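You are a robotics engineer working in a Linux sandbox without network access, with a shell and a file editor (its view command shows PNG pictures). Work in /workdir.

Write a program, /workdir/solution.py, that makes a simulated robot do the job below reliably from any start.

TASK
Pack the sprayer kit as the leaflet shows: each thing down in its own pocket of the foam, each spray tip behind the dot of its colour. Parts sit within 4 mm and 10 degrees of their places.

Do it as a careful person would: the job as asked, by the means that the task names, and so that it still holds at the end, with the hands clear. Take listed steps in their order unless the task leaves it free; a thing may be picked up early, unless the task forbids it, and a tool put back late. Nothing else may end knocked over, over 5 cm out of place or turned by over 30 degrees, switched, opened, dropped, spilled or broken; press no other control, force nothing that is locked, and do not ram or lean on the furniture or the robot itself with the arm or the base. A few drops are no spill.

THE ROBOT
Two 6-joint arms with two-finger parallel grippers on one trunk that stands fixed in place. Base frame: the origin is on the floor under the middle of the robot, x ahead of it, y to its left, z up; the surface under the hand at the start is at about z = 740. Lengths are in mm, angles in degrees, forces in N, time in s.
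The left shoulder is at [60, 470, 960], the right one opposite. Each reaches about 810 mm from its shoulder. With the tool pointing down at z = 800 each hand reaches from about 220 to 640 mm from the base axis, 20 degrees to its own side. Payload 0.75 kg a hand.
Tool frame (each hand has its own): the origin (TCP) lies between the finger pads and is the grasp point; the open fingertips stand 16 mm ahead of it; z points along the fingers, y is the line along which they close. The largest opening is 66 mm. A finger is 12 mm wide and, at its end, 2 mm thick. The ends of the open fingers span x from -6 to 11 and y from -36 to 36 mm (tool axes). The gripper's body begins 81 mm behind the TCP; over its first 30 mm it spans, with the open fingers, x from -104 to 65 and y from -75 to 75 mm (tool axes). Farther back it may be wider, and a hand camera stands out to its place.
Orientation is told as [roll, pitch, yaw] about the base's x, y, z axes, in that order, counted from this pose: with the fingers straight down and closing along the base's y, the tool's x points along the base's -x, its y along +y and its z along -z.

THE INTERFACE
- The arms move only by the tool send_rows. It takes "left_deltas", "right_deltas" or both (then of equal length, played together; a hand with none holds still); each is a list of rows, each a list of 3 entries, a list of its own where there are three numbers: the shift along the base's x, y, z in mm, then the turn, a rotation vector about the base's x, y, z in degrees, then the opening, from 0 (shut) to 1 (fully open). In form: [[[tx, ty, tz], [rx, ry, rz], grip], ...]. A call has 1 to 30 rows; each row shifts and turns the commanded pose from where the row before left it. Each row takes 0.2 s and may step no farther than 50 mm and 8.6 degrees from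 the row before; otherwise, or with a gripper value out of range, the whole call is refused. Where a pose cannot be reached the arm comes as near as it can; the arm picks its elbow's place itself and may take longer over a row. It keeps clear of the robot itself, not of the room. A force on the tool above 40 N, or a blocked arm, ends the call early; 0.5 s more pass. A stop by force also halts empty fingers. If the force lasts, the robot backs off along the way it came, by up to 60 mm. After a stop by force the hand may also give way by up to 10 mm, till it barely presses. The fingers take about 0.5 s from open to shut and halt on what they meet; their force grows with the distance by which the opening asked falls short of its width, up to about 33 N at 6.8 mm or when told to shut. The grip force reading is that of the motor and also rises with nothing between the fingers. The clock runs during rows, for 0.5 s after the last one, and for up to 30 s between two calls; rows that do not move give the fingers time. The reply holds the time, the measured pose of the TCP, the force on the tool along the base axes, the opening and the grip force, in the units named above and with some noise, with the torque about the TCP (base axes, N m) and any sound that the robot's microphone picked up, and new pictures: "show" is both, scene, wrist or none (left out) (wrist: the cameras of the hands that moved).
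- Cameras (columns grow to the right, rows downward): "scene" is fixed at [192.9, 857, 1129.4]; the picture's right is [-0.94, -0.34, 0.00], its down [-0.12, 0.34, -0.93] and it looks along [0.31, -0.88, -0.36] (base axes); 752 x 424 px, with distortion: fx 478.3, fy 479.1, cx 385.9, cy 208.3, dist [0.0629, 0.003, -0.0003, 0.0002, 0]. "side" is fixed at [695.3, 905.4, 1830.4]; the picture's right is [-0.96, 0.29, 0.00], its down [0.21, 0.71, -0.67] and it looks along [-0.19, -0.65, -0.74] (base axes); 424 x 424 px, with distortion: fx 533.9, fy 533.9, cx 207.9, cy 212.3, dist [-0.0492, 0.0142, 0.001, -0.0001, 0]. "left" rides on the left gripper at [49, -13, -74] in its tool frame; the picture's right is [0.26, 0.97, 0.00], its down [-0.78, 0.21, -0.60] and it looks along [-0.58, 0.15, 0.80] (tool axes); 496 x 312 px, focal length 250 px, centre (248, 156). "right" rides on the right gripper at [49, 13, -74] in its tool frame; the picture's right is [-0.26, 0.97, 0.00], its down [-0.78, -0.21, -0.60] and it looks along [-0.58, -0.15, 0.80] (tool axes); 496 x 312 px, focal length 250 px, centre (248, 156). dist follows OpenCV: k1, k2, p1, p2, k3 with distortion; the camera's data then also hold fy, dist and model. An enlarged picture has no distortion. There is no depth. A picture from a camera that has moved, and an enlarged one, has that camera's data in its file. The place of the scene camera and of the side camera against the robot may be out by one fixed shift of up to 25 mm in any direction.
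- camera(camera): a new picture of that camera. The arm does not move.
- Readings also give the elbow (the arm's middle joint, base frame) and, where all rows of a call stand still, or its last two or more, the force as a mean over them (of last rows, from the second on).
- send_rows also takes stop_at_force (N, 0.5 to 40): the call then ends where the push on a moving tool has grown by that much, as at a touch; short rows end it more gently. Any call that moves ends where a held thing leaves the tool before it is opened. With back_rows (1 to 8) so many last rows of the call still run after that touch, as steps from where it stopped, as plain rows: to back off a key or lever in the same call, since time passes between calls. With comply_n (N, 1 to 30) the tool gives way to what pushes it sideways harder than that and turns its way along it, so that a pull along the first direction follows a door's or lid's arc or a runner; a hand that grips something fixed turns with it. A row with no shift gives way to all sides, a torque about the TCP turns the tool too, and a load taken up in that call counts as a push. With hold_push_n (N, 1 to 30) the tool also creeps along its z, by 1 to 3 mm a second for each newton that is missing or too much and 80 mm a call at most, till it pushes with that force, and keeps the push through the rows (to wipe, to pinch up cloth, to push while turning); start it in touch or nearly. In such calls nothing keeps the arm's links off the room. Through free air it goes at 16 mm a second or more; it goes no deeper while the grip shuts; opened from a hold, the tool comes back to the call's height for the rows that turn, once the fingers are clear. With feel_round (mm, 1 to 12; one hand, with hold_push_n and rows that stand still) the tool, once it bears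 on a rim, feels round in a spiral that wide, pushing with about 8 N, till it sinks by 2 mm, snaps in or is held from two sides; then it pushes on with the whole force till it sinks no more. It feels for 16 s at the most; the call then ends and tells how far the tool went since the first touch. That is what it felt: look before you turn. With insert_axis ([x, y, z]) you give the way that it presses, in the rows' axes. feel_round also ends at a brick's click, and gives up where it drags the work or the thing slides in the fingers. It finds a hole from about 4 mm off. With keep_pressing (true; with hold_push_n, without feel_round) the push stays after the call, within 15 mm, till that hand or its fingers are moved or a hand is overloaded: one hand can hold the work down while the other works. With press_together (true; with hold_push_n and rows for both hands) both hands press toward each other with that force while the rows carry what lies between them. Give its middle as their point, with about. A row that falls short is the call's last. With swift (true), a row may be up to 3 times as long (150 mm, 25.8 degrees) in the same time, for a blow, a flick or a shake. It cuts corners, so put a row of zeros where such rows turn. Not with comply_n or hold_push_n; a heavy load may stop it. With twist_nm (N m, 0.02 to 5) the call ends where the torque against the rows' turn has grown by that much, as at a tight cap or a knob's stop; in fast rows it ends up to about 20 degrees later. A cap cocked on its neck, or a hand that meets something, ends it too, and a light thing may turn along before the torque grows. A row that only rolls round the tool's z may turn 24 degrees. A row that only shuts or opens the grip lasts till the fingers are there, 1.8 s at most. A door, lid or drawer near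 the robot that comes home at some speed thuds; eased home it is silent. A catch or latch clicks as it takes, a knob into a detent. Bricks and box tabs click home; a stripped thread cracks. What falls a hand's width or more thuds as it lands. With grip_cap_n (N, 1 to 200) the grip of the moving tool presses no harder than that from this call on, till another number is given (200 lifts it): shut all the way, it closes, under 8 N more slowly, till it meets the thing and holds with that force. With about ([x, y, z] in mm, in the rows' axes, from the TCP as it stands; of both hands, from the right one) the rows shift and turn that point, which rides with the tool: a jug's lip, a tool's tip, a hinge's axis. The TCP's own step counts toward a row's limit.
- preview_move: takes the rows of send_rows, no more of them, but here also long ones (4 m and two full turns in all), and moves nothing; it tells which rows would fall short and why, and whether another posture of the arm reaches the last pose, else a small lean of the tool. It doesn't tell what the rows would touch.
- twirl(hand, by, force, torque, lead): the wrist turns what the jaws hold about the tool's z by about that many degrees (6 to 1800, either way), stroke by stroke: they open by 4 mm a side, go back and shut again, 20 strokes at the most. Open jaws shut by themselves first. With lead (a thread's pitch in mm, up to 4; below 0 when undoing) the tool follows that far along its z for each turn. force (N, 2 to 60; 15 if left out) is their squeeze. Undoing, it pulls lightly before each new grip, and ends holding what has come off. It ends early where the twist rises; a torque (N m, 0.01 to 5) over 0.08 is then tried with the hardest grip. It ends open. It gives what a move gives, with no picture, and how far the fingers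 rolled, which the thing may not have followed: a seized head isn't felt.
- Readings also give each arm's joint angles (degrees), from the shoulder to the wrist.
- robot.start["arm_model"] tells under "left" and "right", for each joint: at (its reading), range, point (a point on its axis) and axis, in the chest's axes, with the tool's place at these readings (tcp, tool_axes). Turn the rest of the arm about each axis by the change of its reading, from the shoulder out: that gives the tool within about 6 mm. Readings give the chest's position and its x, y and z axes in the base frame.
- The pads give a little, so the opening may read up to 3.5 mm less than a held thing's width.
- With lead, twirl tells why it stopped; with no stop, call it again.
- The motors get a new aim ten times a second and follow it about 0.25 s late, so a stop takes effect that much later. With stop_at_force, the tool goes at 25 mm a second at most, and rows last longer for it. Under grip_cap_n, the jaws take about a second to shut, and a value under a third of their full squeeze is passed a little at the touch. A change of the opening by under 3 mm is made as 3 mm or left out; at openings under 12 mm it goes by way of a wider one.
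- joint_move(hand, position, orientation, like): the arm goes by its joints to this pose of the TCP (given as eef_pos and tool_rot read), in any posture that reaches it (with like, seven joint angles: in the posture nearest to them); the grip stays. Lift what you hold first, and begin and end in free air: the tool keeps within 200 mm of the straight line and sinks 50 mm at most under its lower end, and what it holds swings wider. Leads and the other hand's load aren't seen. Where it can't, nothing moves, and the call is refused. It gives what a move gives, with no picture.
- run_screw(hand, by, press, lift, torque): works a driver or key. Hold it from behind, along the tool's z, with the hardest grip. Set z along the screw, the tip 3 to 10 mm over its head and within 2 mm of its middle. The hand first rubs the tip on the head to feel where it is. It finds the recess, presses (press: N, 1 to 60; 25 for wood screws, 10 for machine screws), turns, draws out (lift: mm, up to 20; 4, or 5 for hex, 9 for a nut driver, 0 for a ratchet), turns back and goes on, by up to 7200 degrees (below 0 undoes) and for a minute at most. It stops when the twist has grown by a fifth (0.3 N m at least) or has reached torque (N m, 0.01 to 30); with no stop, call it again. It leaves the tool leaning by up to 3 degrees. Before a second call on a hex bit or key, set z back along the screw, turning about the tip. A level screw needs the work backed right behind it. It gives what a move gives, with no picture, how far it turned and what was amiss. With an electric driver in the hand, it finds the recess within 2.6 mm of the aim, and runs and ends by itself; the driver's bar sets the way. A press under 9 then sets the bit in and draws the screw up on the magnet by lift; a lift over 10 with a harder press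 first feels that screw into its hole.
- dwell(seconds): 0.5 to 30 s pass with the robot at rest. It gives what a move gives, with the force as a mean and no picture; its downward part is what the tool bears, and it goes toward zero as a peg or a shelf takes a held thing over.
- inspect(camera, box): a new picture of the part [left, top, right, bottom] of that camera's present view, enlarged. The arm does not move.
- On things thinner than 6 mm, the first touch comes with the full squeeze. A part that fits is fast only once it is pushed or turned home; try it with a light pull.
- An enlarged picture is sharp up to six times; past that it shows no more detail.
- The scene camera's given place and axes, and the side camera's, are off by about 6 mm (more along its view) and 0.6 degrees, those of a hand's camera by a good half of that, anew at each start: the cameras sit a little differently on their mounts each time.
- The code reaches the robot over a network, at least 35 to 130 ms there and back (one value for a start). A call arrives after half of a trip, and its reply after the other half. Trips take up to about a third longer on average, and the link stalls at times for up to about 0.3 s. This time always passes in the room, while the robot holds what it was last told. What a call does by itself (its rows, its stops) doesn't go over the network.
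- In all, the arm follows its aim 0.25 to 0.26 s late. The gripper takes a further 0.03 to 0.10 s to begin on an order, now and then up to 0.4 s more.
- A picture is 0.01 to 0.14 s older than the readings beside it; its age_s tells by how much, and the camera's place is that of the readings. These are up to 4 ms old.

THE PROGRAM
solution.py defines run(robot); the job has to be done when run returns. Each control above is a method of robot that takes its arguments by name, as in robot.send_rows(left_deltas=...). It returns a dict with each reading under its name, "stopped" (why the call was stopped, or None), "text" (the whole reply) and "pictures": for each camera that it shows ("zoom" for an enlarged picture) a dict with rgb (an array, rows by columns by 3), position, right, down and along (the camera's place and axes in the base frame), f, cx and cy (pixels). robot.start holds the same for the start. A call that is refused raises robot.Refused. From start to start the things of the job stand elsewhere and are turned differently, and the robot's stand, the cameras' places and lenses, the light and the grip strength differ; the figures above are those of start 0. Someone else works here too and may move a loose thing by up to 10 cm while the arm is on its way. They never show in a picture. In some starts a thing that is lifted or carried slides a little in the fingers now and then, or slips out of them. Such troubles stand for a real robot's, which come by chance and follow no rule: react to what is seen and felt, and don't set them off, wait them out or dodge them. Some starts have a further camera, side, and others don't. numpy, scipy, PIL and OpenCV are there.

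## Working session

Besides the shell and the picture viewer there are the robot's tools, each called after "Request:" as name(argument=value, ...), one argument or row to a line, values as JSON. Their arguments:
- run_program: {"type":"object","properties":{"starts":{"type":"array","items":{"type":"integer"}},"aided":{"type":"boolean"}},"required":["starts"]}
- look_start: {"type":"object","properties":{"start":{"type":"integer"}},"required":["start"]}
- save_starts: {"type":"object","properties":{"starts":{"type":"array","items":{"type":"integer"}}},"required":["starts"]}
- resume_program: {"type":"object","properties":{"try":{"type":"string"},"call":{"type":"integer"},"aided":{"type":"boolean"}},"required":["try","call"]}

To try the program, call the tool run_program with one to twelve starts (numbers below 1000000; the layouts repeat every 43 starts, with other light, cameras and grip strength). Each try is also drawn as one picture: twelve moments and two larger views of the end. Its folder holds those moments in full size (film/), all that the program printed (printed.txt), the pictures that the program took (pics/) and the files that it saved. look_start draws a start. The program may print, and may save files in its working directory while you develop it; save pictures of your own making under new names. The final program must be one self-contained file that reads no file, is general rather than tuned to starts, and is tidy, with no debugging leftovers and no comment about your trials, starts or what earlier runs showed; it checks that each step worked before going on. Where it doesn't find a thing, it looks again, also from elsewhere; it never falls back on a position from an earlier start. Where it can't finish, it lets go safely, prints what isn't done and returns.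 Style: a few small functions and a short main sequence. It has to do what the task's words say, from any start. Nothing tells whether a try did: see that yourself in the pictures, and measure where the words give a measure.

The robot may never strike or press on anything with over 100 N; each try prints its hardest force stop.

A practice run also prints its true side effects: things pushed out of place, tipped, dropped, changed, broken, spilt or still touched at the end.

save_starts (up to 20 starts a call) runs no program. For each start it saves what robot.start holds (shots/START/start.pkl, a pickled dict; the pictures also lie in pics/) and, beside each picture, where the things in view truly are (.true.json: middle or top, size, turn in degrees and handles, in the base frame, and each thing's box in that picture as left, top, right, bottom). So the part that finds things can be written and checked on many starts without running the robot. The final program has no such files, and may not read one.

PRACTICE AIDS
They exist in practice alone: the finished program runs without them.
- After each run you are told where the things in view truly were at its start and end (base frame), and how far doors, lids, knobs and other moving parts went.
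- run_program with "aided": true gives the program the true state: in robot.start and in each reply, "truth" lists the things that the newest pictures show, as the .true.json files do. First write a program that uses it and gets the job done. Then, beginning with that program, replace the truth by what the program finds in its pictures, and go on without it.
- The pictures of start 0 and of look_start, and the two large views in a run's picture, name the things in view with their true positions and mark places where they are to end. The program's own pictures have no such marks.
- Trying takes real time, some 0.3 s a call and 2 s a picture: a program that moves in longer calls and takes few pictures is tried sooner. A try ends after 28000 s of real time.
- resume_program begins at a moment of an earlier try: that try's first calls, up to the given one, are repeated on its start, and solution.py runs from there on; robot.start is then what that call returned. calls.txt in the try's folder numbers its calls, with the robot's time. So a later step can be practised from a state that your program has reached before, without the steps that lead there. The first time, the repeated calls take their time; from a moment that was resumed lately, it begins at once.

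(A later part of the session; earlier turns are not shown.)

```bash
cd /workdir; cat dev/m0_head.py dev/m1_arm.py dev/m2_shapes.py
```

```text
"""Pack the sprayer kit as its leaflet shows. Lengths are in mm, angles in degrees."""
import functools
import itertools

import cv2
import numpy as np
from scipy.optimize import least_squares
from scipy.spatial import ConvexHull
from scipy.spatial.transform import Rotation

TABLE = 740.0
UP = np.array([0.0, 0.0, 1.0])
inv, norm = np.linalg.inv, np.linalg.norm


class Trouble(Exception):
    """A step did not work."""


# ---------------------------------------------------------------- poses, as 4 x 4 matrices

def pose(shift=(0, 0, 0), turn=(0, 0, 0)):
    """The pose with this origin and this rotation vector."""
    m = np.eye(4)
    m[:3, :3], m[:3, 3] = cv2.Rodrigues(np.radians(np.array(turn, float)))[0], shift
    return m


def turn_of(m):
    return Rotation.from_matrix(m[..., :3, :3]).as_rotvec(degrees=True)


def tilt(m):
    """How far the z axis of a pose leans from the vertical."""
    return np.degrees(np.arccos(np.clip(m[..., 2, 2], -1, 1)))


def spin(degrees):
    return pose(turn=(0, 0, degrees))


def about(point, turn):
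    return pose(point, turn) @ pose(-np.array(point))


def raised(m, height):
    return pose((0, 0, height)) @ m


def levelled(m):
    """The pose with the same origin and the same heading of its y axis, and with z straight up."""
    return pose(m[:3, 3], (0, 0, np.degrees(np.arctan2(-m[0, 1], m[1, 1]))))


def carry(m, points):
    """The points, given in the frame m, in the frame that m is given in."""
    return np.asarray(points, float) @ m[..., :3, :3].swapaxes(-1, -2) + m[..., None, :3, 3]


def unit(v):
    return v / np.maximum(norm(v, axis=-1, keepdims=True), 1e-9)


def grid(*axes):
    """All combinations of the values on these axes."""
    return np.stack(np.meshgrid(*axes, indexing="ij"), -1).astype(float)


# ---------------------------------------------------------------- the arms

SHOULDER = {"left": np.array([60.0, 470, 960]), "right": np.array([60.0, -470, 960])}
UPPER_ARM, FOREARM, HAND = np.array([60.0, 0, 300]), 300.0, 199.7
FINGERS_DOWN = pose(turn=(0, 180, 0))
OPEN = 66.0


def tool_pose(side, q):
    """Forward kinematics."""
    upper = pose(SHOULDER[side], (0, 0, q[0])) @ pose(turn=(0, q[1], 0))
    fore = upper @ pose(UPPER_ARM, (0, q[2], 0)) @ spin(q[3])
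    return fore @ pose((0, 0, FOREARM), (0, q[4], 0)) @ pose((0, 0, HAND), (0, 0, q[5]))


def joints_for(side, tool):
    """Inverse kinematics for one pose or many; NaN where the arm is too short."""
    x, y, z = np.moveaxis(tool[..., :3, 3] - HAND * tool[..., :3, 2] - SHOULDER[side], -1, 0)
    a, crook = norm(UPPER_ARM), np.arctan2(UPPER_ARM[0], UPPER_ARM[2])
    with np.errstate(invalid="ignore"):
        bend = np.arccos((x * x + y * y + z * z - a * a - FOREARM ** 2) / (2 * a * FOREARM))
    waist = np.arctan2(y, x)
    lean = np.arctan2(np.hypot(x, y), z) - np.arctan2(FOREARM * np.sin(bend), a + FOREARM * np.cos(bend))
    c, s, cw, sw = np.cos(lean + bend), np.sin(lean + bend), np.cos(waist), np.sin(waist)
    fore = np.moveaxis(np.array([[c * cw, c * sw, -s], [-sw, cw, 0 * c], [s * cw, s * sw, c]]), (0, 1), (-2, -1))
    w = fore @ tool[..., :3, :3]
    wrist = (np.arctan2(w[..., 1, 2], w[..., 0, 2]), np.arccos(np.clip(w[..., 2, 2], -1, 1)),
             np.arctan2(w[..., 2, 1], -w[..., 2, 0]))
    return np.degrees(np.stack([waist, lean - crook, bend + crook, *wrist], -1))


def joint_path(start, end, arch, shares):
    """Joint angles along the way; arch leans the shoulder back in between, which lifts the hand."""
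    return start + np.outer(shares, end - start) + arch * np.outer(np.sin(np.pi * shares) ** 0.7, [0, -1, 0, 0, 1, 0])


def camera_pose(picture):
    axes = np.array([picture["right"], picture["down"], picture["along"]]).T
    return pose(picture["position"], Rotation.from_matrix(axes).as_rotvec(degrees=True))


class Arm:
    """One arm under closed-loop control of its joints.

    The motors' aim has to lead each joint by its sag and, while it moves, by its friction.
    The true arm differs from its readings by constant errors, which calibration finds."""

    FRICTION = np.array([0.1, 0.9, 0.44, 0.17, 0.3, 0.15])
    CLOSE_ENOUGH = np.array([0.04, 0.05, 0.06, 0.15, 0.12, 0.3])

    def __init__(self, robot, side):
        self.robot, self.side = robot, side
        self.read(robot.start)
        self.mount = inv(tool_pose(side, self.q)) @ camera_pose(robot.start["pictures"][side])
        self.set_errors(np.zeros(17))
        self.aim, self.sag, self.opening, self.load = self.q, np.zeros(6), OPEN, None
        self.table_colour, self.snags = 255 * TABLE_GREEN, []

    def set_errors(self, errors):
        """Six joint offsets, the shift and turn of the lens, the shift and tilt of the arm's foot."""
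        self.offsets, self.lens = errors[:6], self.mount @ pose(errors[6:9], errors[9:12])
        self.foot = pose(errors[12:15]) @ about(SHOULDER[self.side], (*errors[15:], 0))

    def read(self, reply):
        turn = Rotation.from_euler("xyz", reply[self.side + "_tool_rot"], degrees=True).as_rotvec(degrees=True)
        self.q = joints_for(self.side, pose(reply[self.side + "_eef_pos"], turn) @ FINGERS_DOWN)
        self.width = reply[self.side + "_width"]

    @property
    def tool(self):
        return self.tool_at(self.q)

    def tool_at(self, q):
        return self.foot @ tool_pose(self.side, q + self.offsets)

    def joints(self, tool):
        return joints_for(self.side, inv(self.foot) @ tool) - self.offsets

    def strain(self, tool):
        """A cost that rises toward the joints' limits, the singular postures, and those in which the arm got stuck."""
        low, high = np.array([-120, -70, 32, -110, 8, -170]), np.array([120, 66, 168, 110, 118, 170])
        q = self.joints(tool)
        room = np.nan_to_num(np.minimum(q - low, high - q), nan=-99)
        snagged = sum(25 * (abs(q - snag).max(-1) < 12) for snag in self.snags)
        return snagged + (np.maximum(1 - room / [10, 10, 25, 40, 25, 15], 0) ** 2 * 5 + 1000 * (room < 0)).sum(-1)

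    def send(self, aims, **options):
        """Play these motor aims, one row each unless the step is too long for one."""
        if np.isnan(aims).any():
            raise Trouble(f"the {self.side} arm is at full stretch")
        rows, last = [], tool_pose(self.side, self.aim)
        for aim in aims:
            this = tool_pose(self.side, aim)
            shift, turn = (this - last)[:3, 3], turn_of(this @ inv(last))
            n = int(max(norm(shift) / 48, norm(turn) / 8.4)) + 1
            rows += [[(shift / n).tolist(), (turn / n).round(6).tolist(), self.opening / OPEN]] * n
            last = this
        for first in range(0, len(rows), 30):
            reply = self.robot.send_rows(**{self.side + "_deltas": rows[first:first + 30]}, **options)
            self.read(reply)
            if reply["stopped"] or "out of reach" in reply["text"]:
                self.aim = self.q if reply["stopped"] else self.q + self.sag
                self.snags.append(self.q)
                raise Trouble(f"the {self.side} arm was stopped: {reply['stopped'] or 'it cannot get there'}")
        self.aim = aims[-1]

    def step(self, target, arch=0):
        """One smooth move of the joints, arched upward if asked; what it falls short by corrects the next one."""
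        if np.isnan(target).any():
            raise Trouble(f"the {self.side} arm cannot reach that far")
        way = target - self.q
        push = np.sign(way) * (abs(way) > self.CLOSE_ENOUGH)
        n = int(np.sqrt(np.max(abs(way) * [1, 1, 1, 0.6, 0.6, 0.4]) + 2 * arch) * 2.5) + 1
        shares = 0.5 - 0.5 * np.cos(np.minimum(np.arange(1, n + 2) / n, 1) * np.pi)
        self.send(joint_path(self.q, target, arch, shares) + self.sag + push * self.FRICTION)
        self.sag = np.clip(self.sag + (target - self.q) * np.where(abs(way) > 2, 1, 0.4 * abs(push)), -5, 5)

    def nudge(self, shift, rows=1):
        """Shift the aim without turning it, which is the arm's steadiest small move."""
        shift = (tool_pose(self.side, self.joints(pose(shift) @ self.tool)) - tool_pose(self.side, self.q))[:3, 3]
        aim = tool_pose(self.side, self.aim)
        self.send([joints_for(self.side, pose(shift * share) @ aim) for share in np.arange(1, rows + 1) / rows])

    def set_opening(self, opening, **options):
        self.opening = float(np.clip(opening, 0, OPEN))
        self.send([self.aim] * 3, **options)

    def jump(self, q):
        """Let the robot find its own way to these angles; after it, the aim is known exactly."""
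        tool = tool_pose(self.side, q)
        angles = Rotation.from_matrix((tool @ FINGERS_DOWN)[:3, :3]).as_euler("xyz", degrees=True)
        self.read(self.robot.joint_move(hand=self.side, position=tool[:3, 3].tolist(), orientation=angles.tolist()))
        self.aim, self.sag = q, q - self.q


# ---------------------------------------------------------------- shapes

# Weights on red, green and blue whose sum drops from a thing of that colour to what lies around it.
CONTRAST = {"red": (1, -1, 0), "orange": (1, -0.3, -0.7), "yellow": (0.8, 0.2, -1), "green": (0, 0.9, -1.5),
            "blue": (-0.6, -0.4, 1), "purple": (0.5, -1, 0.5), "white": (0.9, -0.8, 0.5), "grey": (0.9, -1, 0.5),
            "black": (0.65, -1.3, 0.45), "light": (0.33, 0.34, 0.33), "dark": (-0.33, -0.34, -0.33)}
# Hue, its tolerance, and the ranges of saturation and value, with the table's green taken as TABLE_GREEN.
TABLE_GREEN = np.array([72, 108, 86], np.float32) / 255
SHADES = {"table": (143, 22, 0.18, 0.55, 0.1, 0.8), "red": (-3, 17, 0.4, 1, 0.15, 9), "orange": (28, 13, 0.42, 1, 0.3, 9),
          "yellow": (54, 12, 0.5, 1, 0.25, 9), "green": (117, 18, 0.44, 1, 0.15, 9), "blue": (207, 25, 0.3, 1, 0.12, 9),
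          "purple": (270, 32, 0.18, 1, 0.2, 9), "white": (0, 180, 0, 0.18, 0.5, 9), "grey": (0, 180, 0, 0.17, 0.24, 0.8),
          "black": (0, 180, 0, 0.22, 0, 0.36), "foam": (0, 180, 0, 0.2, 0.08, 0.55)}


class Solid:
    """A convex body of one colour."""

    def __init__(self, colour, points):
        hull = ConvexHull(points)
        self.colour, self.points = colour, hull.points[hull.vertices]
        self.planes, self.facets = np.unique(hull.equations.round(4), axis=0), hull.points[hull.simplices]
        self.cloud = np.vstack([self.points, self.skin(np.ptp(self.points, axis=0).max() / 12)])

    def entry(self, eye, points, margin=0.0):
        """Where the rays from the eye (0) through the points (1) enter the body; infinite if they miss it."""
        rate = (points - eye) @ self.planes[:, :3].T
        with np.errstate(divide="ignore", invalid="ignore"):
            t = (margin - self.planes[:, 3] - self.planes[:, :3] @ eye) / rate
        enter, leave = np.where(rate < 0, t, 0).max(1), np.where(rate >= 0, t, np.inf).min(1)
        return np.where(enter < leave, enter, np.inf)

    def skin(self, spacing):
        """Points all over the surface, about this far apart."""
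        n = int(norm(self.facets - np.roll(self.facets, 1, 1), axis=2).max() / spacing) + 2
        shares = np.array([(a, b, n - a - b) for a in range(n + 1) for b in range(n + 1 - a)]) / n
        points = np.vstack([self.points, *(shares @ self.facets)])
        return points[np.unique((points / spacing).round(), axis=0, return_index=True)[1]]


class Mark:
    """The outline of a flat patch, anticlockwise as seen from the side that it faces."""

    def __init__(self, colour, points, facing=UP):
        self.colour, self.points, self.facing = colour, np.array(points, float), np.array(facing, float)


def ring(radius, z, x=0.0, y=0.0, n=40):
    a = np.arange(n) * 2 * np.pi / n
    return np.c_[x + radius * np.cos(a), y + radius * np.sin(a), np.full(n, z)]


def lathe(*profile):
    """Points of a body of revolution about z, from (radius, z) pairs."""
    return np.vstack([ring(r, z) for r, z in profile])


def rectangle(x0, x1, y0, y1, z):
    return np.array([(x0, y0, z), (x1, y0, z), (x1, y1, z), (x0, y1, z)], float)


def block(x0, x1, y0, y1, z0, z1, round_by=0.0):
    """Points of a box with rounded edges."""
    low, high = np.array([x0, y0, z0]) + round_by, np.array([x1, y1, z1]) - round_by
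    ways = unit(np.array(list(itertools.product((1e-6, 1), repeat=3))[1:]))
    return np.vstack([np.where(np.array(s) > 0, high, low) + round_by * ways * s
                      for s in itertools.product((-1, 1), repeat=3)])


def oval(a, b, z, power):
    """Between an ellipse (power 1) and a rectangle (power 0)."""
    circle = ring(1, 0, n=32)
    return np.sign(circle) * abs(circle) ** power * [a, b, 0] + [0, 0, z]


def along_x(points, z, y=0.0):
    """Lay a shape down so that its z axis runs along x."""
    return carry(pose((0, y, z), (0, 90, 0)), points)


def along_y(points, z, x=0.0):
    return carry(pose((x, 0, z), (-90, 0, 0)), points)


def sample(outline, spacing):
    """Points along a closed outline, and its direction at each."""
    edges = np.roll(outline, -1, 0) - outline
    lengths = norm(edges, axis=1) + 1e-9
    ends = np.cumsum(lengths)
    count = max(int(ends[-1] / spacing), 10)
    at = (np.arange(count) + 0.5) * ends[-1] / count
    i = np.searchsorted(ends, at)
    return outline[i] + edges[i] * (1 - (ends[i] - at) / lengths[i])[:, None], unit(edges[i])


FINGERTIP = 16.5
FINGER = Solid("black", np.vstack([rectangle(-w, w, inner, outer, z) for w, inner, outer, z in (
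    (6, 0, 2.5, FINGERTIP), (24, 2.5, 21, -40), (28, 3, 24, -50), (20, 3, 25, -81))]))
FINGER_SKIN = FINGER.skin(6)
HAND_SKIN = np.vstack([Solid("black", points).skin(16) for points in (
    block(-17, 17, -75, 75, -100, -81), block(-45, 32, -32, 32, -135, -100), block(25, 65, -28, 28, -100, -72),
    np.vstack([rectangle(-104, -45, -21, 21, -105), rectangle(-124, -45, -21, 21, -145)]),
    block(-28, 28, -28, 28, -230, -135))])


def fingers(tool, opening):
    """The two fingers, as (pose, solid) pairs."""
    return [(tool @ spin(a) @ pose((0, opening / 2, 0)), FINGER) for a in (0, 180)]


def finger_skin(opening):
    """Points all over both fingers, in the tool's frame; for one opening or many."""
    one = FINGER_SKIN + np.multiply.outer(opening, [[0, 0.5, 0]])
    return np.concatenate([one, one * [1, -1, 1]], -2)
```

```bash
cd /workdir; cat dev/m3_kit.py dev/m4_vision.py
```

```text
# ---------------------------------------------------------------- the kit

FOAM, RIM = 37.0, 64.0
TIP_COLOURS, TIPS_X, DOTS_Y = ("red", "green", "grey"), (94, 124, 154), -36.5
SAME = np.eye(4)
ANY_SPIN = [spin(a) for a in range(0, 360, 15)]
UPRIGHT, ROLLED, TOPPLED, FLIPPED = (0, 0, 0), (90, 0, 0), (0, 90, 0), (0, 180, 0)


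class Thing:
    """Something rigid. Its pose is None until it is found.

    twins are the turns that leave it the same; rests are those in which it can lie, the usual one first."""

    def __init__(self, name, solids, grips=(), marks=(), twins=(SAME,), rests=(UPRIGHT,), spacing=1.5):
        self.name, self.solids, self.grips, self.marks = name, solids, grips, list(marks)
        self.twins, self.spacing, self.pose = np.array(twins), spacing, None
        self.points = np.vstack([solid.points for solid in solids])
        self.skin = np.vstack([solid.skin(8) for solid in solids])
        self.middle = (self.points.min(0) + self.points.max(0)) / 2
        self.radius = norm(self.points - self.middle, axis=1).max()
        turned = [pose(turn=turn) @ pose(-self.middle) for turn in rests]
        self.rests = [raised(m, -carry(m, self.points)[:, 2].min()) for m in turned]

    @property
    def place(self):
        return carry(self.pose, [self.middle])[0]


class Part(Thing):
    """A thing to pack. seat is its place in the box; lookalikes are turns that only a close look can tell."""

    def __init__(self, name, seat, *shape, squeeze=200, lookalikes=(), **more):
        super().__init__(name, *shape, **more)
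        self.seat, self.squeeze = pose(seat), squeeze
        self.lookalikes = [about(self.middle, turn) for turn in lookalikes]
        self.last_place, self.doubtful = np.array([450, 0, TABLE]), False

    def lose(self, message):
        self.last_place, self.pose = self.place, None
        raise Trouble(f"the {self.name} {message}")


class Grip:
    """A pose of the tool in a thing's frame, the thing's width there, and how unwelcome it is."""

    def __init__(self, tool, width, cost=0.0):
        self.tool, self.width, self.cost = tool, width, cost


def pinches(point, width, depth, yaws, cost=0.0, steepest=50):
    """Grips that close on this point at every pitch; the fingertips end depth below it."""
    grips = []
    for yaw, pitch in itertools.product(yaws, range(-steepest, steepest + 1, 5)):
        bite = max((depth - 6 * abs(np.sin(np.radians(pitch)))) / np.cos(np.radians(pitch)), 1.5)
        tool = pose(point) @ spin(yaw) @ pose(turn=(0, 180 + pitch, 0)) @ pose((0, 0, bite - FINGERTIP))
        grips.append(Grip(tool, width, cost))
    return grips


def turned_about(height, turn, grips):
    """These grips, turned about the point at this height in a thing."""
    return [Grip(about((0, 0, height), turn) @ grip.tool, grip.width, grip.cost) for grip in grips]


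def either_end(height, grips):
    return grips + turned_about(height / 2, FLIPPED, grips)


def sprayer():
    bars = [block(-92.8, -57.5, -92.6, 35, 7, 47, 3), block(-16.5, -2.2, -82, 35, 7, 47, 3),
            block(-80, -12, -92.6, -72.5, 7, 47, 3), block(-80, -8, 12.5, 35, 7, 47, 3)]
    rear = np.vstack([oval(24.5, 31, -111, 0.8), oval(26.4, 32.8, -109, 0.8), oval(26.4, 32.8, 4, 0.8)])
    front = np.vstack([oval(24.8, 31.2, 4, 0.8), oval(24.7, 30, 110.6, 0.8)])
    body = [along_x(rear, 27, 59.2), along_x(front, 27, 59.2), along_y(lathe((14, 20), (14, 35)), 27, 60)]
    screws = [Mark("dark", ring(3, 47, x, y)) for x, y in ((-82.7, 19), (-9.3, 19.2), (-82.7, -81.5), (-12.8, -81.4))]
    grips = [grip for y in (-5, -25, -45) for grip in pinches((-9.4, y, 37), 14.3, 9, (90, 270), -0.3 * y)]
    return Part("sprayer", (-49.85, 23.3, 10), [Solid("white", points) for points in body + bars], grips, screws,
                rests=[(2.7, 0, 0)], spacing=3)


def bottle(x):
    solids = [Solid("white", block(-22.1, 22.1, -49.2, 31.3, 0, 44.3, 5.8)),
              Solid("blue", along_y(lathe((14.2, 31.3), (14.2, 49)), 22.1))]
    return Part("bottle", (x, -27.8, 15), solids, pinches((0, -6, 32), 44.2, 9, (90, 270)),
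                rests=[UPRIGHT, ROLLED], spacing=2.5)


def hank():
    cable = np.vstack([oval(33.5 - inset, 12 - inset, z, 0.81) for inset, z in ((2, 0), (0, 2), (0, 16.4), (2, 18.3))])
    solids = [Solid("black", cable), Solid("white", block(-10, 10, -12, 12, 0, 17.9))]
    return Part("cable hank", (85, -103, 29), solids, pinches((0, 0, 12), 24, 5, (0, 180)),
                [Mark("light", rectangle(-10, 10, -12, 12, 17.9))], twins=[SAME, spin(180)])


def battery():
    solids = [Solid("purple", along_x(lathe((8.1, -32.5), (9, -31.6), (9, 19)), 9)),
              Solid("red", along_x(lathe((9, 19), (9, 31.6), (8.1, 32.5)), 9))]
    return Part("battery", (-8, -103, 28), solids, pinches((0, 0, 9), 18, 4.5, (0, 180)),
                twins=[about((0, 0, 9), (roll, 0, 0)) for roll in (0, -12, 12, -24, 24)])


def brush():
    solids = [Solid("orange", block(-45, 21.8, -6.1, 6.1, 0, 16.1, 2.7)),
              Solid("white", block(21.8, 45.1, -5.1, 5.1, 1.2, 15.2, 2))]
    from_the_side = turned_about(8, (-90, 0, 0), pinches((-2, 0, 9), 16.1, 5, (0, 180)))
    return Part("brush", (-110, -103, 30), solids, pinches((-2, 0, 11), 12.2, 5, (0, 180)) + from_the_side,
                rests=[UPRIGHT, ROLLED, (0, -90, 0)])


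def adaptor():
    grips = pinches((0, 0, 32), 25.8, 10, (90,)) + pinches((0, 0, 32), 40, 10, (0,), 1)
    return Part("adaptor", (148, 28, 17), [Solid("black", block(-12.9, 12.9, -20, 20, 0, 42, 2.8))],
                either_end(42, grips), [Mark("light", rectangle(-2.5, 2.5, -6.1, 6.1, 42))],
                twins=[SAME, spin(180)], rests=[UPRIGHT, TOPPLED, ROLLED], lookalikes=[ROLLED, FLIPPED, (-90, 0, 0)])


def cup():
    return Part("cup", (102, 30, 17), [Solid("blue", lathe((18.5, 0), (18.5, 42)))],
                either_end(42, pinches((0, 0, 31), 37, 9, (0,))), [Mark("dark", ring(16.9, 42))],
                twins=ANY_SPIN, rests=[UPRIGHT, TOPPLED], lookalikes=[FLIPPED], squeeze=12)


def funnel():
    """Its last rest is no steady one: set down like that, it rocks upright."""
    solids = [Solid("yellow", lathe((25, 0), (25, 9.8), (6, 26))), Solid("yellow", lathe((6, 26), (5, 44)))]
    return Part("funnel", (125, 88, 18), solids, pinches((0, 0, 36), 11, 7, (0,), steepest=80),
                [Mark("dark", ring(3.8, 44))], twins=ANY_SPIN, rests=[UPRIGHT, (0, 120.3, 0), (0, 30, 0)], squeeze=15)


def tip(colour, x):
    return Part(f"{colour} tip", (x, -18, 24.5), [Solid(colour, lathe((8.95, 0), (8.95, 23.7), (5, 30.7)))],
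                either_end(30.7, pinches((0, 0, 19), 17.9, 6, (0,))),
                [Mark("light", ring(5, 30.7)), Mark("dark", ring(1.55, 30.7))],
                twins=ANY_SPIN, rests=[UPRIGHT, TOPPLED], lookalikes=[FLIPPED], spacing=1)


def spare_filter(x):
    solids = [Solid("orange", lathe((7.9, 0), (8.7, 0.8), (8.7, 31.2), (7.9, 32)))]
    solids += [Solid("light", lathe((9, z), (9, z + 3.5))) for z in (2, 26.5)]
    return Part("filter", (x, -62, 24), solids, pinches((0, 0, 21), 18, 7, (0,)), spacing=1, rests=[UPRIGHT, TOPPLED],
                twins=ANY_SPIN + [about((0, 0, 16), FLIPPED) @ turn for turn in ANY_SPIN])


def pockets():
    """The pockets' outlines in the box's frame: x runs to the right as the leaflet shows it, y to the sprayer."""
    outlines = [[(-163.1, 49.1), (-144.3, 49.1), (-144.3, -70.3), (-50.5, -70.3), (-50.5, 49.1), (-6.3, 49.1),
                 (-6.3, 37.2), (26.3, 37.2), (26.3, 49.1), (63.4, 49.1), (63.4, 116.9), (-163.1, 116.9)]]
    outlines += [[(x - 23, -78), (x + 23, -78), (x + 23, 4), (x + 15.3, 4), (x + 15.3, 22.4), (x - 15.3, 22.4),
                  (x - 15.3, 4), (x - 23, 4)] for x in (-12, 50)]
    slots = [(-110, -103, 46, 7), (-8, -103, 33.5, 10), (85, -103, 35, 13), (148, 28, 14, 21)]
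    holes = [(125, 88, 25.95), (102, 30, 19.45), (105, -62, 9.82), (145, -62, 9.82)] + [(x, -18, 9.82) for x in TIPS_X]
    return ([np.c_[outline, np.full(len(outline), FOAM)] for outline in outlines]
            + [rectangle(x - a, x + a, y - b, y + b, FOAM) for x, y, a, b in slots]
            + [ring(r, FOAM, x, y) for x, y, r in holes])


def kit_box():
    walls = [block(-179, -176, -134, 134, 0, RIM), block(176, 179, -134, 134, 0, RIM),
             block(-179, 179, -134, -131, 0, RIM), block(-179, 179, 131, 134, 0, RIM)]
    solids = [Solid("foam", block(-176, 176, -131, 131, 0, FOAM))] + [Solid("light", wall) for wall in walls]
    outlines = pockets() + [rectangle(-176, 176, -130.9, 130.9, height) for height in (FOAM, RIM)]
    spots = [(x, y, 0) for x in range(-150, 151, 30) for y in (-132.5, 132.5)]
    spots += [(x, y, 90) for y in range(-105, 106, 30) for x in (-177.5, 177.5)]
    grips = [grip for x, y, yaw in spots for grip in pinches((x, y, RIM - 8), 3, 8, (yaw, yaw + 180), steepest=30)]
    return Thing("box", solids, grips, [Mark("dark", outline) for outline in outlines], spacing=4)


def board():
    return Thing("board", [Solid("grey", block(-110, 110, -52.5, 52.5, 0, 8))], spacing=4)


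# ---------------------------------------------------------------- fitting shapes to pictures

class View:
    """A picture from a hand's camera. Its pose follows the arm's latest calibration."""

    def __init__(self, arm, picture):
        self.arm, self.opening, self.offset = arm, arm.width, SAME
        self.rgb = cv2.GaussianBlur(picture["rgb"].astype(np.float32), (0, 0), 0.7)
        self.size = np.array(self.rgb.shape[1::-1])
        self.focal, self.middle = picture["f"], np.array([picture["cx"], picture["cy"]]) - 0.5
        self.q = joints_for(arm.side, camera_pose(picture) @ inv(arm.mount))
        hue, saturation, value = cv2.split(cv2.cvtColor(self.rgb, cv2.COLOR_RGB2HSV))
        table = (abs(hue - 141) < 33) & (saturation > 0.2) & (saturation < 0.55) & (value > 40)
        if table.mean() > 0.03:
            arm.table_colour = np.median(self.rgb[table], 0)
        self.gain = TABLE_GREEN / arm.table_colour

    @property
    def tool(self):
        return self.offset @ self.arm.tool_at(self.q)

    @property
    def camera(self):
        return self.tool @ self.arm.lens

    def project(self, seen):
        """Pixels of points given in the camera's frame."""
        return seen[..., :2] / np.maximum(seen[..., 2:], 1) * self.focal + self.middle

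    def colours(self, pixels):
        pixels = pixels.astype(np.float32)
        return cv2.remap(self.rgb, pixels[..., 0], pixels[..., 1], cv2.INTER_LINEAR, borderMode=cv2.BORDER_REPLICATE)

    def overhead(self, image, size, height):
        """An image of this view laid on a level plane, in table cells of this size; 0 out of sight."""
        cell = np.array([[0, size, CORNER[0]], [size, 0, CORNER[1]], [0, 0, height], [0, 0, 1]])
        lens = np.array([[self.focal, 0, self.middle[0]], [0, self.focal, self.middle[1]], [0, 0, 1]])
        return cv2.warpPerspective(image.astype(np.float32), lens @ inv(self.camera)[:3] @ cell,
                                   np.ceil(SPAN[::-1] / size).astype(int), flags=cv2.INTER_LINEAR | cv2.WARP_INVERSE_MAP)

    def painted(self, colour):
        """Which pixels have this colour."""
        hue, tolerance, *ranges = SHADES[colour]
        hsv = cv2.cvtColor(self.rgb * self.gain, cv2.COLOR_RGB2HSV)
        within = (hsv[..., 1:] >= ranges[::2]) & (hsv[..., 1:] <= ranges[1::2])
        return within.all(2) & (abs((hsv[..., 0] - hue + 180) % 360 - 180) <= tolerance)

    def covered(self, bodies, grow=5):
        """Which pixels these (pose, solid) pairs take up."""
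        mask, to_camera = np.zeros(self.rgb.shape[:2], np.uint8), inv(self.camera)
        for place, solid in bodies:
            seen = carry(to_camera @ place, solid.cloud)
            if (seen[:, 2] > 4).any():
                outline = cv2.convexHull(self.project(seen[seen[:, 2] > 4]).clip(-3e4, 3e4).astype(np.int32))
                cv2.fillConvexPoly(mask, outline, 1)
        return cv2.dilate(mask, np.ones((grow, grow))) > 0

    def unblocked(self, bodies=()):
        return ~self.covered(fingers(self.tool, self.opening), 11) & ~self.covered(bodies, 3)


def visible_edges(model, at, view, others):
    """Points on the model's silhouette and marks that the view can show: (points, directions, contrasts)."""
    to_camera = inv(view.camera) @ at
    eye, found = inv(to_camera)[:3, 3], []
    for shape in [solid for solid in model.solids if solid.colour in CONTRAST] + model.marks:
        if isinstance(shape, Mark):
            if unit(eye - shape.points.mean(0)) @ shape.facing < 0.2:
                continue
            outline = shape.points
        else:
            pixels = view.project(carry(to_camera, shape.points)).astype(np.float32)
            outline = shape.points[cv2.convexHull(pixels, clockwise=True, returnPoints=False)[:, 0]]
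        points, ways = sample(outline, model.spacing)
        keep = np.ones(len(points), bool)
        for solid in model.solids:
            if isinstance(shape, Mark):
                keep &= solid.entry(eye, points, -0.5) > 1
            elif solid is not shape:
                keep &= solid.entry(eye, points, 0.15) > (1e9 if solid.colour == shape.colour else 1)
        found.append(np.c_[points, ways, np.tile(CONTRAST[shape.colour], (len(points), 1))][keep])
    found = np.vstack(found + [np.zeros((0, 9))])
    seen = carry(to_camera, found[:, :3])
    pixels = view.project(seen)
    found = found[(seen[:, 2] > 20) & (pixels > 3).all(1) & (pixels < view.size - 4).all(1)]
    for (place, solid), depth in [(f, 1e9) for f in fingers(view.tool, view.opening)] + [(o, 1) for o in others]:
        to_solid = inv(place) @ at
        found = found[solid.entry(carry(to_solid, [eye])[0], carry(to_solid, found[:, :3]), 0.8) > depth]
    return found[:, :3], found[:, 3:6], found[:, 6:]


def match_edges(model, at, view, others, reach):
    """Look across each visible edge, as far as reach, for its step in colour.

    Gives the edge points and, for each, the plane through the camera in which the step lies."""
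    points, ways, contrasts = visible_edges(model, at, view, others)
    if not len(points):
        return points, np.zeros((0, 4)), np.zeros(0)
    camera = view.camera
    seen = carry(inv(camera) @ at, points)
    pixels = view.project(seen)
    along = unit(view.project(carry(inv(camera) @ at, points + 0.1 * ways)) - pixels)
    out = along[:, ::-1] * [-1, 1]
    pixel = seen[:, 2] / view.focal
    span = np.maximum(reach / pixel, 2)[:, None]
    steps = np.arange(-int(span.max()) - 3, int(span.max()) + 4)
    line = pixels[:, None] + steps[:, None] * out[:, None]
    profile = sum(view.colours(line + side * along[:, None]) for side in (-1.5, 0, 1.5)) / 3
    level = (profile * contrasts[:, None]).sum(2)
    drop = (level[:, :-4] + level[:, 1:-3] - level[:, 3:-1] - level[:, 4:]) / 2
    slope = norm(profile[:, 1:-3] - profile[:, 3:-1], axis=2)
    strength = np.sqrt(np.maximum(drop, -0.3 * drop) * slope)
    steps, rows = steps[2:-2], np.arange(len(points))
    appeal = np.minimum(strength, 40 + strength / 4) * (1.5 - 0.5 * (steps / span) ** 2) * (abs(steps) <= span)
    if reach > 2:
        tint = (np.log(profile + 20) * contrasts[:, None]).sum(2)
        appeal *= np.clip(abs(tint[:, :-4] - tint[:, 4:]), 0.1, 1)
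    best = np.clip(appeal.argmax(1), 1, len(steps) - 2)
    a, b, c = (strength[rows, best + k] for k in (-1, 0, 1))
    hit = pixels + out * (steps[best] + np.clip(0.5 * (a - c) / np.minimum(a - 2 * b + c, -1e-6), -1, 1))[:, None]
    ray = np.c_[(hit - view.middle) / view.focal, np.ones(len(hit))]
    normal = unit(np.cross(ray, np.c_[along, np.zeros(len(hit))])) @ camera[:3, :3].T
    planes = np.c_[normal, -normal @ camera[:3, 3]]
    planes[b < 4] = np.nan
    return points, planes, pixel


class Fit:
    """The pose at which a model's edges agree best with some views.

    slack tells how far the guess may be out: three shifts and three turns, in a frame at the model's middle unless
    another is given. A seventh unknown is the glare that makes things look wider or thinner than they are.
    seen counts the edge points in sight, count those that lie on an edge in the pictures; quality is their share."""

    def __init__(self, model, guess, views, slack, reaches, others=(), frame=None, start=(0,) * 6):
        frame = pose(carry(guess, [model.middle])[0]) if frame is None else frame
        change, prior = np.append(start, 0.0), np.diag(1 / np.square([*slack, 0.5]))

        def changed():
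            return frame @ pose(change[:3], change[3:6]) @ inv(frame) @ guess

        for reach in reaches:
            points, planes, pixel = map(np.concatenate, zip(*(
                match_edges(model, changed(), view, others, reach) for view in views)))
            self.seen, ok = len(points), np.isfinite(planes[:, 0])
            points, planes, pixel, blur = points[ok], planes[ok], pixel[ok], np.hypot(0.12, 0.4 * pixel[ok])
            for tolerance in reach / np.array([2, 3, 4, 5]):
                placed, normal = carry(changed(), points), planes[:, :3] @ frame[:3, :3]
                miss = (placed * planes[:, :3]).sum(1) + planes[:, 3] + change[6] * pixel
                slopes = np.c_[normal, np.radians(np.cross(carry(inv(frame), placed) - change[:3], normal)), pixel]
                weight = 1 / (1 + (miss / np.maximum(tolerance, 2 * blur)) ** 2) ** 2 / blur ** 2
                weighted = slopes.T * weight * min(1, 40 / max(len(miss), 1))
                self.doubt = inv(weighted @ slopes + prior)
                change -= self.doubt @ (weighted @ miss + prior @ change)
        self.pose, self.count = changed(), int((abs(miss) < 3 * blur).sum())
        self.quality, self.change = self.count / max(self.seen, 20), change


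def best_fit(model, guess, views, slack, others=(), frame=None):
    """A fit from the guess or, if that is poor, from one of some starts scattered around it."""
    best = Fit(model, guess, views, slack, (4, 2, 1, 1), others, frame)
    for start in np.random.default_rng(0).normal(0, slack, (16, 6)) * np.linspace(0, 1.5, 16)[:, None]:
        if best.quality < 0.87:
            fit = Fit(model, guess, views, slack, (8, 5, 3, 2, 1), others, frame, start)
            best = fit if fit.quality > best.quality + 0.05 else best
    return best
```

```bash
cd /workdir; cat dev/m5_motion.py dev/m6_bench.py
```

```text
# ---------------------------------------------------------------- moving among things

CORNER, SPAN = np.array([0.0, -850.0]), np.array([900.0, 1700.0])
WALL = 1500.0
ROBOT = [(SAME, Solid(None, block(-300, 175, -610, 610, 770, 838)))] + [
    (pose(shoulder), Solid(None, lathe((radius, -125), (radius, top))))
    for shoulder in SHOULDER.values() for radius, top in ((100, -15), (60, 60))]


def table_cells(size):
    return grid(*(np.arange(low, low + span, size) for low, span in zip(CORNER, SPAN)))


class Terrain:
    """The height of everything over the table, in three layers that keep more and more distance."""

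    CELL = 2.0

    def __init__(self, clutter, bodies):
        cells = table_cells(self.CELL)
        top = cv2.resize(clutter.astype(np.float32), cells.shape[1::-1], interpolation=cv2.INTER_NEAREST)
        for place, solid in bodies + ROBOT:
            corners = self.index(carry(place, solid.points))
            patch = tuple(slice(low, high + 1) for low, high in zip(corners.min(0), corners.max(0)))
            under = np.c_[cells[patch].reshape(-1, 2), np.zeros(top[patch].size)]
            sky = carry(inv(place), [under.mean(0) + 1e6 * UP])[0]
            heights = 1e6 * (1 - solid.entry(sky, carry(inv(place), under)))
            top[patch] = np.maximum(top[patch], heights.reshape(top[patch].shape))
        self.layers = np.dstack([top] + [cv2.dilate(top, cv2.getStructuringElement(cv2.MORPH_ELLIPSE, (n, n))) + lift
                                         for n, lift in ((5, 0), (15, 10))])

    def index(self, points):
        return np.clip((points[..., :2] - CORNER) / self.CELL + 0.5, 0, SPAN / self.CELL - 1).astype(int)

    def depth(self, points):
        """How deep the deepest of each set of points lies in each layer."""
        at = self.index(points)
        return np.maximum(self.layers[at[..., 0], at[..., 1]] - points[..., 2:], 0).max(-2)

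    def cost(self, tools, opening):
        """Large where the hand would hit something, small where it would come near."""
        tips = self.depth(carry(tools, finger_skin(opening)))
        return tips @ [20, 0.5, 0] + self.depth(carry(tools, HAND_SKIN)) @ [20, 2, 0.3]


def pose_costs(arm, tools, terrain, opening):
    """The cost of holding each of these tool poses."""
    costs = arm.strain(tools)
    costs[costs < 1000] += terrain.cost(tools[costs < 1000], opening)
    return costs


def travel(arm, tool, terrain):
    """Go to a pose in free air, in an arch over what lies between."""
    target, shares = arm.joints(tool), np.linspace(0.02, 0.98, 30)
    if arm.strain(tool) >= 1000:
        raise Trouble(f"the {arm.side} arm cannot reach that far")

    def risk(arch):
        tools = np.array([arm.tool_at(q) for q in joint_path(arm.q, target, arch, shares)])
        points = np.vstack([finger_skin(arm.width), HAND_SKIN] + ([carry(arm.load.held, arm.load.skin)] if arm.load else []))
        return (terrain.depth(carry(tools, points) - 5 * UP) @ [10, 3, 1]).sum() + arch

    arm.step(target, min((0, 3, 6, 10, 16, 24, 34), key=risk))


VIEWS = np.array([spin(yaw) @ pose(turn=(0, 180 - lean, 0)) @ spin(roll)
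                  for lean, yaw in [(0, 0)] + list(itertools.product((14, 28, 42), range(0, 360, 30)))
                  for roll in range(0, 360, 30)])


def viewpoints(arm, target, distance, terrain):
    """Tool poses from which the camera has the target between the fingertips, with their costs."""
    tools = pose(target) @ VIEWS @ pose((0, 0, -distance), (-9, 0, 0)) @ inv(arm.lens)
    return tools, pose_costs(arm, tools, terrain, OPEN) + 30 * (1 + VIEWS[:, 2, 2])


# ---------------------------------------------------------------- looking over the table

class Bench:
    """The arms and all that is known about the things on the table.

    clutter is the height of whatever has no model: walls, the leaflet, cartons. It starts out cautious."""

    def __init__(self, robot):
        self.robot, self.arms = robot, [Arm(robot, side) for side in SHOULDER]
        self.box, self.board, self.parts = kit_box(), board(), []
        near = (abs(table_cells(10)) <= [740, 560]).all(2)
        self.clutter, self.bare = np.where(near, TABLE + 280, WALL), np.zeros_like(near)
        self.dice, self.box_lost, self.dragged = np.random.default_rng(0), False, np.zeros(3)

    def bodies(self, *but):
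        """The (pose, solid) pairs of everything that lies somewhere known."""
        return [(thing.pose, solid) for thing in [self.box, self.board] + self.parts
                if thing.pose is not None and thing not in but for solid in thing.solids]

    def terrain(self, *but):
        return Terrain(self.clutter, self.bodies(*but))

    def level_at(self, point):
        """The height of what a part lies on here."""
        for thing, top in ((self.board, 8), (self.box, FOAM)):
            if thing.pose is not None and (abs(carry(inv(thing.pose), [point])[0]) < thing.points.max(0))[:2].all():
                return TABLE + top
        return TABLE

    def on_table(self, points):
        cells = ((points[:, :2] - CORNER) / 10).round().clip(0, np.array(self.bare.shape) - 1)
        return self.bare[tuple(cells.astype(int).T)].all()

    def over_box(self, point):
        return self.level_at(point) == TABLE + FOAM

    def contents(self):
        return [part for part in self.parts if part.pose is not None and self.over_box(part.place)]

    def move_box(self, to):
        """Note that the box, and what lies in it, has moved over the table to this pose."""
        to = raised(levelled(to), TABLE - to[2, 3])
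        for part in self.contents():
            part.pose = to @ inv(self.box.pose) @ part.pose
        self.box.pose = to


def snap(arm):
    return View(arm, arm.robot.camera(camera=arm.side)["pictures"][arm.side])


def park_pose(arm):
    return pose((280, 0.9 * SHOULDER[arm.side][1], 1090)) @ FINGERS_DOWN


def take_turn(bench, arm):
    """Get the other arm out of this one's way."""
    for other in bench.arms:
        if other is not arm and norm((other.tool - park_pose(other))[:3, 3]) > 80:
            travel(other, park_pose(other), bench.terrain())


def glance(arm, tool, terrain):
    """A picture from this pose, or from as far as the arm gets toward it."""
    try:
        travel(arm, tool, terrain)
    except Trouble as trouble:
        print(trouble)
    return snap(arm)


def look_around(bench, arm, target, distance, count):
    """Pictures of a place: the first from as nearly above as is convenient, the others from other sides."""
    take_turn(bench, arm)
    terrain = bench.terrain()
    tools, costs = viewpoints(arm, target, distance, terrain)
    eyes, apart, views = (tools @ arm.lens)[:, :3, 3], np.full(len(tools), distance), []
    for _ in range(count):
        best = (costs + 0.03 * np.nan_to_num(abs(arm.joints(tools) - arm.q).max(1)) - 25 * apart / distance).argmin()
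        apart = np.minimum(apart, norm(eyes - eyes[best], axis=1))
        views.append(glance(arm, tools[best], terrain))
    return views


def look_with_either(bench, target, distance, count):
    """The same, by the arm that has the wider choice of places to look from, counting in the way there."""
    def effort(arm):
        costs = viewpoints(arm, target, distance, bench.terrain())[1]
        return np.minimum(costs, 30).mean() + norm(arm.tool[:3, 3] - target) / 80

    return look_around(bench, min(bench.arms, key=effort), target, distance, count)


def survey(bench, distance):
    """Overlapping pictures of all that the arms can reach."""
    route = [(x, y) for x, ys in ((250, (590, 420, 250, 80)), (620, (80, 250, 420, 590)), (440, (590, 420, 250, 60)))
             for y in ys]
    return [look_around(bench, arm, (x, y * np.sign(SHOULDER[arm.side][1]), TABLE), distance, 1)[0]
            for arm in bench.arms for x, y in route]


def map_clutter(bench, views):
    """Lower the clutter to the lowest line of sight that ends on the table or on a known thing."""
    heights, free = TABLE + np.arange(5, 300, 10), False
    for view in views:
        clear = (view.painted("table") | view.covered(bench.bodies(), 9)) & view.unblocked()
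        clear = cv2.morphologyEx(clear.astype(np.uint8), cv2.MORPH_OPEN, np.ones((5, 5)))
        free = free | np.dstack([view.overhead(clear, 10, z) > 0.9 for z in heights])
    top = np.where(free.any(2), heights[free.argmax(2)], WALL)
    low = top < TABLE + 80
    before_table = ~np.maximum.accumulate(low, 0) & low.any(0)
    top = cv2.dilate(np.where(low | before_table, TABLE, top), np.ones((3, 3)))
    bench.clutter = np.minimum(bench.clutter, top)


def map_table(bench, views):
    """Mark the cells that lie safely on the table's top."""
    green = sum(view.overhead(view.painted("table"), 10, TABLE) for view in views) > 1.8
    _, labels, sizes, _ = cv2.connectedComponentsWithStats(cv2.erode(green.astype(np.uint8), np.ones((3, 3))))
    large = np.isin(labels, np.nonzero(sizes[:, cv2.CC_STAT_AREA] > 40)[0]) & (labels > 0)
    outline = cv2.convexHull(cv2.findNonZero(large.astype(np.uint8)))
    bench.bare = cv2.fillConvexPoly(np.zeros(green.shape, np.uint8), outline, 1) > 0


def footprint(points, size, n, grow=0.0):
    """The outline of these points from above, filled in on a grid of 2 n + 1 cells."""
    mask = np.zeros((2 * n + 1, 2 * n + 1), np.float32)
    grown = (points[:, None, 1::-1] + ring(grow, 0, n=8)[:, :2]).reshape(-1, 2)
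    cv2.fillConvexPoly(mask, cv2.convexHull(((grown / size + n) * 16).astype(np.int32)), 1, shift=4)
    return mask


def scan(thing, views, known, level=TABLE):
    """The poses on this level at which the thing's colours stand out most: three for each of its rests."""
    size = max(2.5, thing.radius / 20)
    cells, n = table_cells(size), int((thing.radius + 12) / size) + 4
    solids, clear = [solid for solid in thing.solids if solid.colour in SHADES], [view.unblocked(known) for view in views]

    @functools.cache
    def evidence(colour, height):
        sums = sum(view.overhead(np.dstack([view.painted(colour) & ok, ok]), size, level + height)
                   for view, ok in zip(views, clear))
        return sums[..., 0] / (sums[..., 1] + 0.3)

    def score(lie):
        shapes = [carry(lie, solid.points) for solid in solids]
        inner, outer = (np.max([footprint(p, size, n, grow) for p in shapes], 0) for grow in (5, 5 + 3 * size))
        around, insides = (outer - inner) / (outer - inner).sum(), {}
        for solid, points in zip(solids, shapes):
            key = solid.colour, round(float(points[:, 2].mean()) / 8) * 8
            insides[key] = np.maximum(insides.get(key, 0), footprint(points, size, n))
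        return np.mean([cv2.filter2D(evidence(*key), -1, inside / inside.sum() - around)
                        for key, inside in insides.items()], 0)

    for rest in thing.rests:
        lies = [spin(yaw) @ rest for yaw in np.arange(0, 360, 90 * size / thing.radius)]
        scores = np.array([score(lie) for lie in lies])
        best = scores.max(0)
        for _ in range(3):
            at = np.unravel_index(best.argmax(), best.shape)
            yield pose((*cells[at], level)) @ lies[scores[:, at[0], at[1]].argmax()]
            best[norm(cells - cells[at], axis=2) < 0.7 * thing.radius] = -1


# ---------------------------------------------------------------- the box, and calibration on it

def calibrate(bench, sightings):
    """Find the arms' errors and the box's pose that explain all (view, fit) pairs."""
    spread = np.r_[([4] * 6 + [4, 4, 8] + [0.5] * 3 + [2.5] * 3 + [0.5] * 2) * 2, 100, 100, 20]
    floor = np.diag(np.square([0.25] * 3 + [0.08] * 3))
    weights = [inv(np.linalg.cholesky(fit.doubt[:6, :6] + floor)) for _, fit in sightings]
    start = bench.box.pose

    def misfit(x):
        for arm, errors in zip(bench.arms, x[:-3].reshape(2, -1)):
            arm.set_errors(errors)
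        bench.box.pose = start @ pose((x[-3], x[-2], 0), (0, 0, x[-1]))
        errors = np.array([inv(bench.box.pose) @ view.camera @ fit.from_camera for view, fit in sightings])
        errors = np.c_[errors[:, :3, 3], turn_of(errors)]
        return np.array([w @ error for w, error in zip(weights, errors)])

    x, trust = np.zeros(len(spread)), np.ones((len(sightings), 1))
    for _ in range(4):
        x = least_squares(lambda x: np.r_[(misfit(x) * trust).ravel(), x / spread], x, x_scale=spread, max_nfev=4).x
        trust = 1 / np.hypot(1, norm(misfit(x), axis=1, keepdims=True) / 5)
    return misfit(x)


def sight_box(bench, view, guess):
    """A good fit of the box around a guess that may be some centimetres out, or None."""
    inside = [(guess @ inv(bench.box.pose) @ part.pose, solid) for part in bench.contents() for solid in part.solids]
    for start in sorted(grid(*[range(-30, 31, 15)] * 2, *[[0]] * 4).reshape(-1, 6), key=norm):
        fit = Fit(bench.box, guess, [view], (30, 30, 30, 5, 5, 6), (12, 8, 5, 3, 2), inside, guess, start)
        if fit.quality > 0.8 and fit.count > 150:
            fit.from_camera = inv(view.camera) @ fit.pose
            return fit
    return None


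def by_sight(thing, at, views, others=()):
    """The views in the order of how well they would show the thing at this pose."""
    return sorted(views, key=lambda view: -len(visible_edges(thing, at, view, others)[0])
                  / norm((view.camera - at)[:3, 3]))


def find_box(bench, views):
    """Give the box the pose that these views show; tells whether they do."""
    for rough in scan(bench.box, views, ROBOT):
        for view, guess in itertools.product(by_sight(bench.box, rough, views)[:4], (rough, rough @ spin(180))):
            fit = sight_box(bench, view, guess)
            if fit:
                bench.move_box(fit.pose)
                return True
    return False


def add_sightings(bench, views, sightings):
    for view in views:
        fit = sight_box(bench, view, bench.box.pose)
        if fit:
            sightings.append((view, fit))
            calibrate(bench, sightings)


def study_box(bench, arm):
    """Pictures of the box from postures that differ as much as they can."""
    take_turn(bench, arm)
    terrain = bench.terrain()
    options = [viewpoints(arm, carry(bench.box.pose, [(x, 0, FOAM)])[0], distance, terrain)
               for x in (-70, 0, 70) for distance in (190, 270)]
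    tools, costs = map(np.concatenate, zip(*options))
    costs += terrain.cost(raised(tools, -35), OPEN)
    joints = arm.joints(tools[costs < costs.min() + 14])
    apart = np.full(len(joints), 1e3)
    for _ in range(8):
        q = joints[apart.argmax()]
        apart = np.minimum(apart, norm((joints - q) * [2, 1.5, 1, 1, 1, 0.5], axis=1))
        yield glance(arm, arm.tool_at(q), terrain)


def box_as_seen(bench, view):
    """The box's pose as the arm that took this picture has it in this posture. Follows the box when it slides."""
    load = view.arm.load
    others = bench.bodies(bench.box) + [(view.tool @ load.held, solid) for solid in (load.solids if load else ())]
    frame = pose(view.tool[:3, 3], turn_of(bench.box.pose))
    fit = Fit(bench.box, bench.box.pose, [view], (3, 3, 1.2, 0.2, 0.2, 0.7), (6, 4, 2, 1), others, frame)
    say("  box  q %.2f n %d" % (fit.quality, fit.count), fit.change)  # DEV
    note("box", fit.pose, bench.box.pose, [p.pose for p in bench.parts], load and (load.name, load.held))  # DEV
    if fit.quality > 0.55:
        bench.move_box(fit.pose)
        return fit.pose
    if len(visible_edges(bench.box, bench.box.pose, view, others)[0]) > 60:
        bench.box_lost = True
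        raise Trouble("the box is not where it was")
    return bench.box.pose
```

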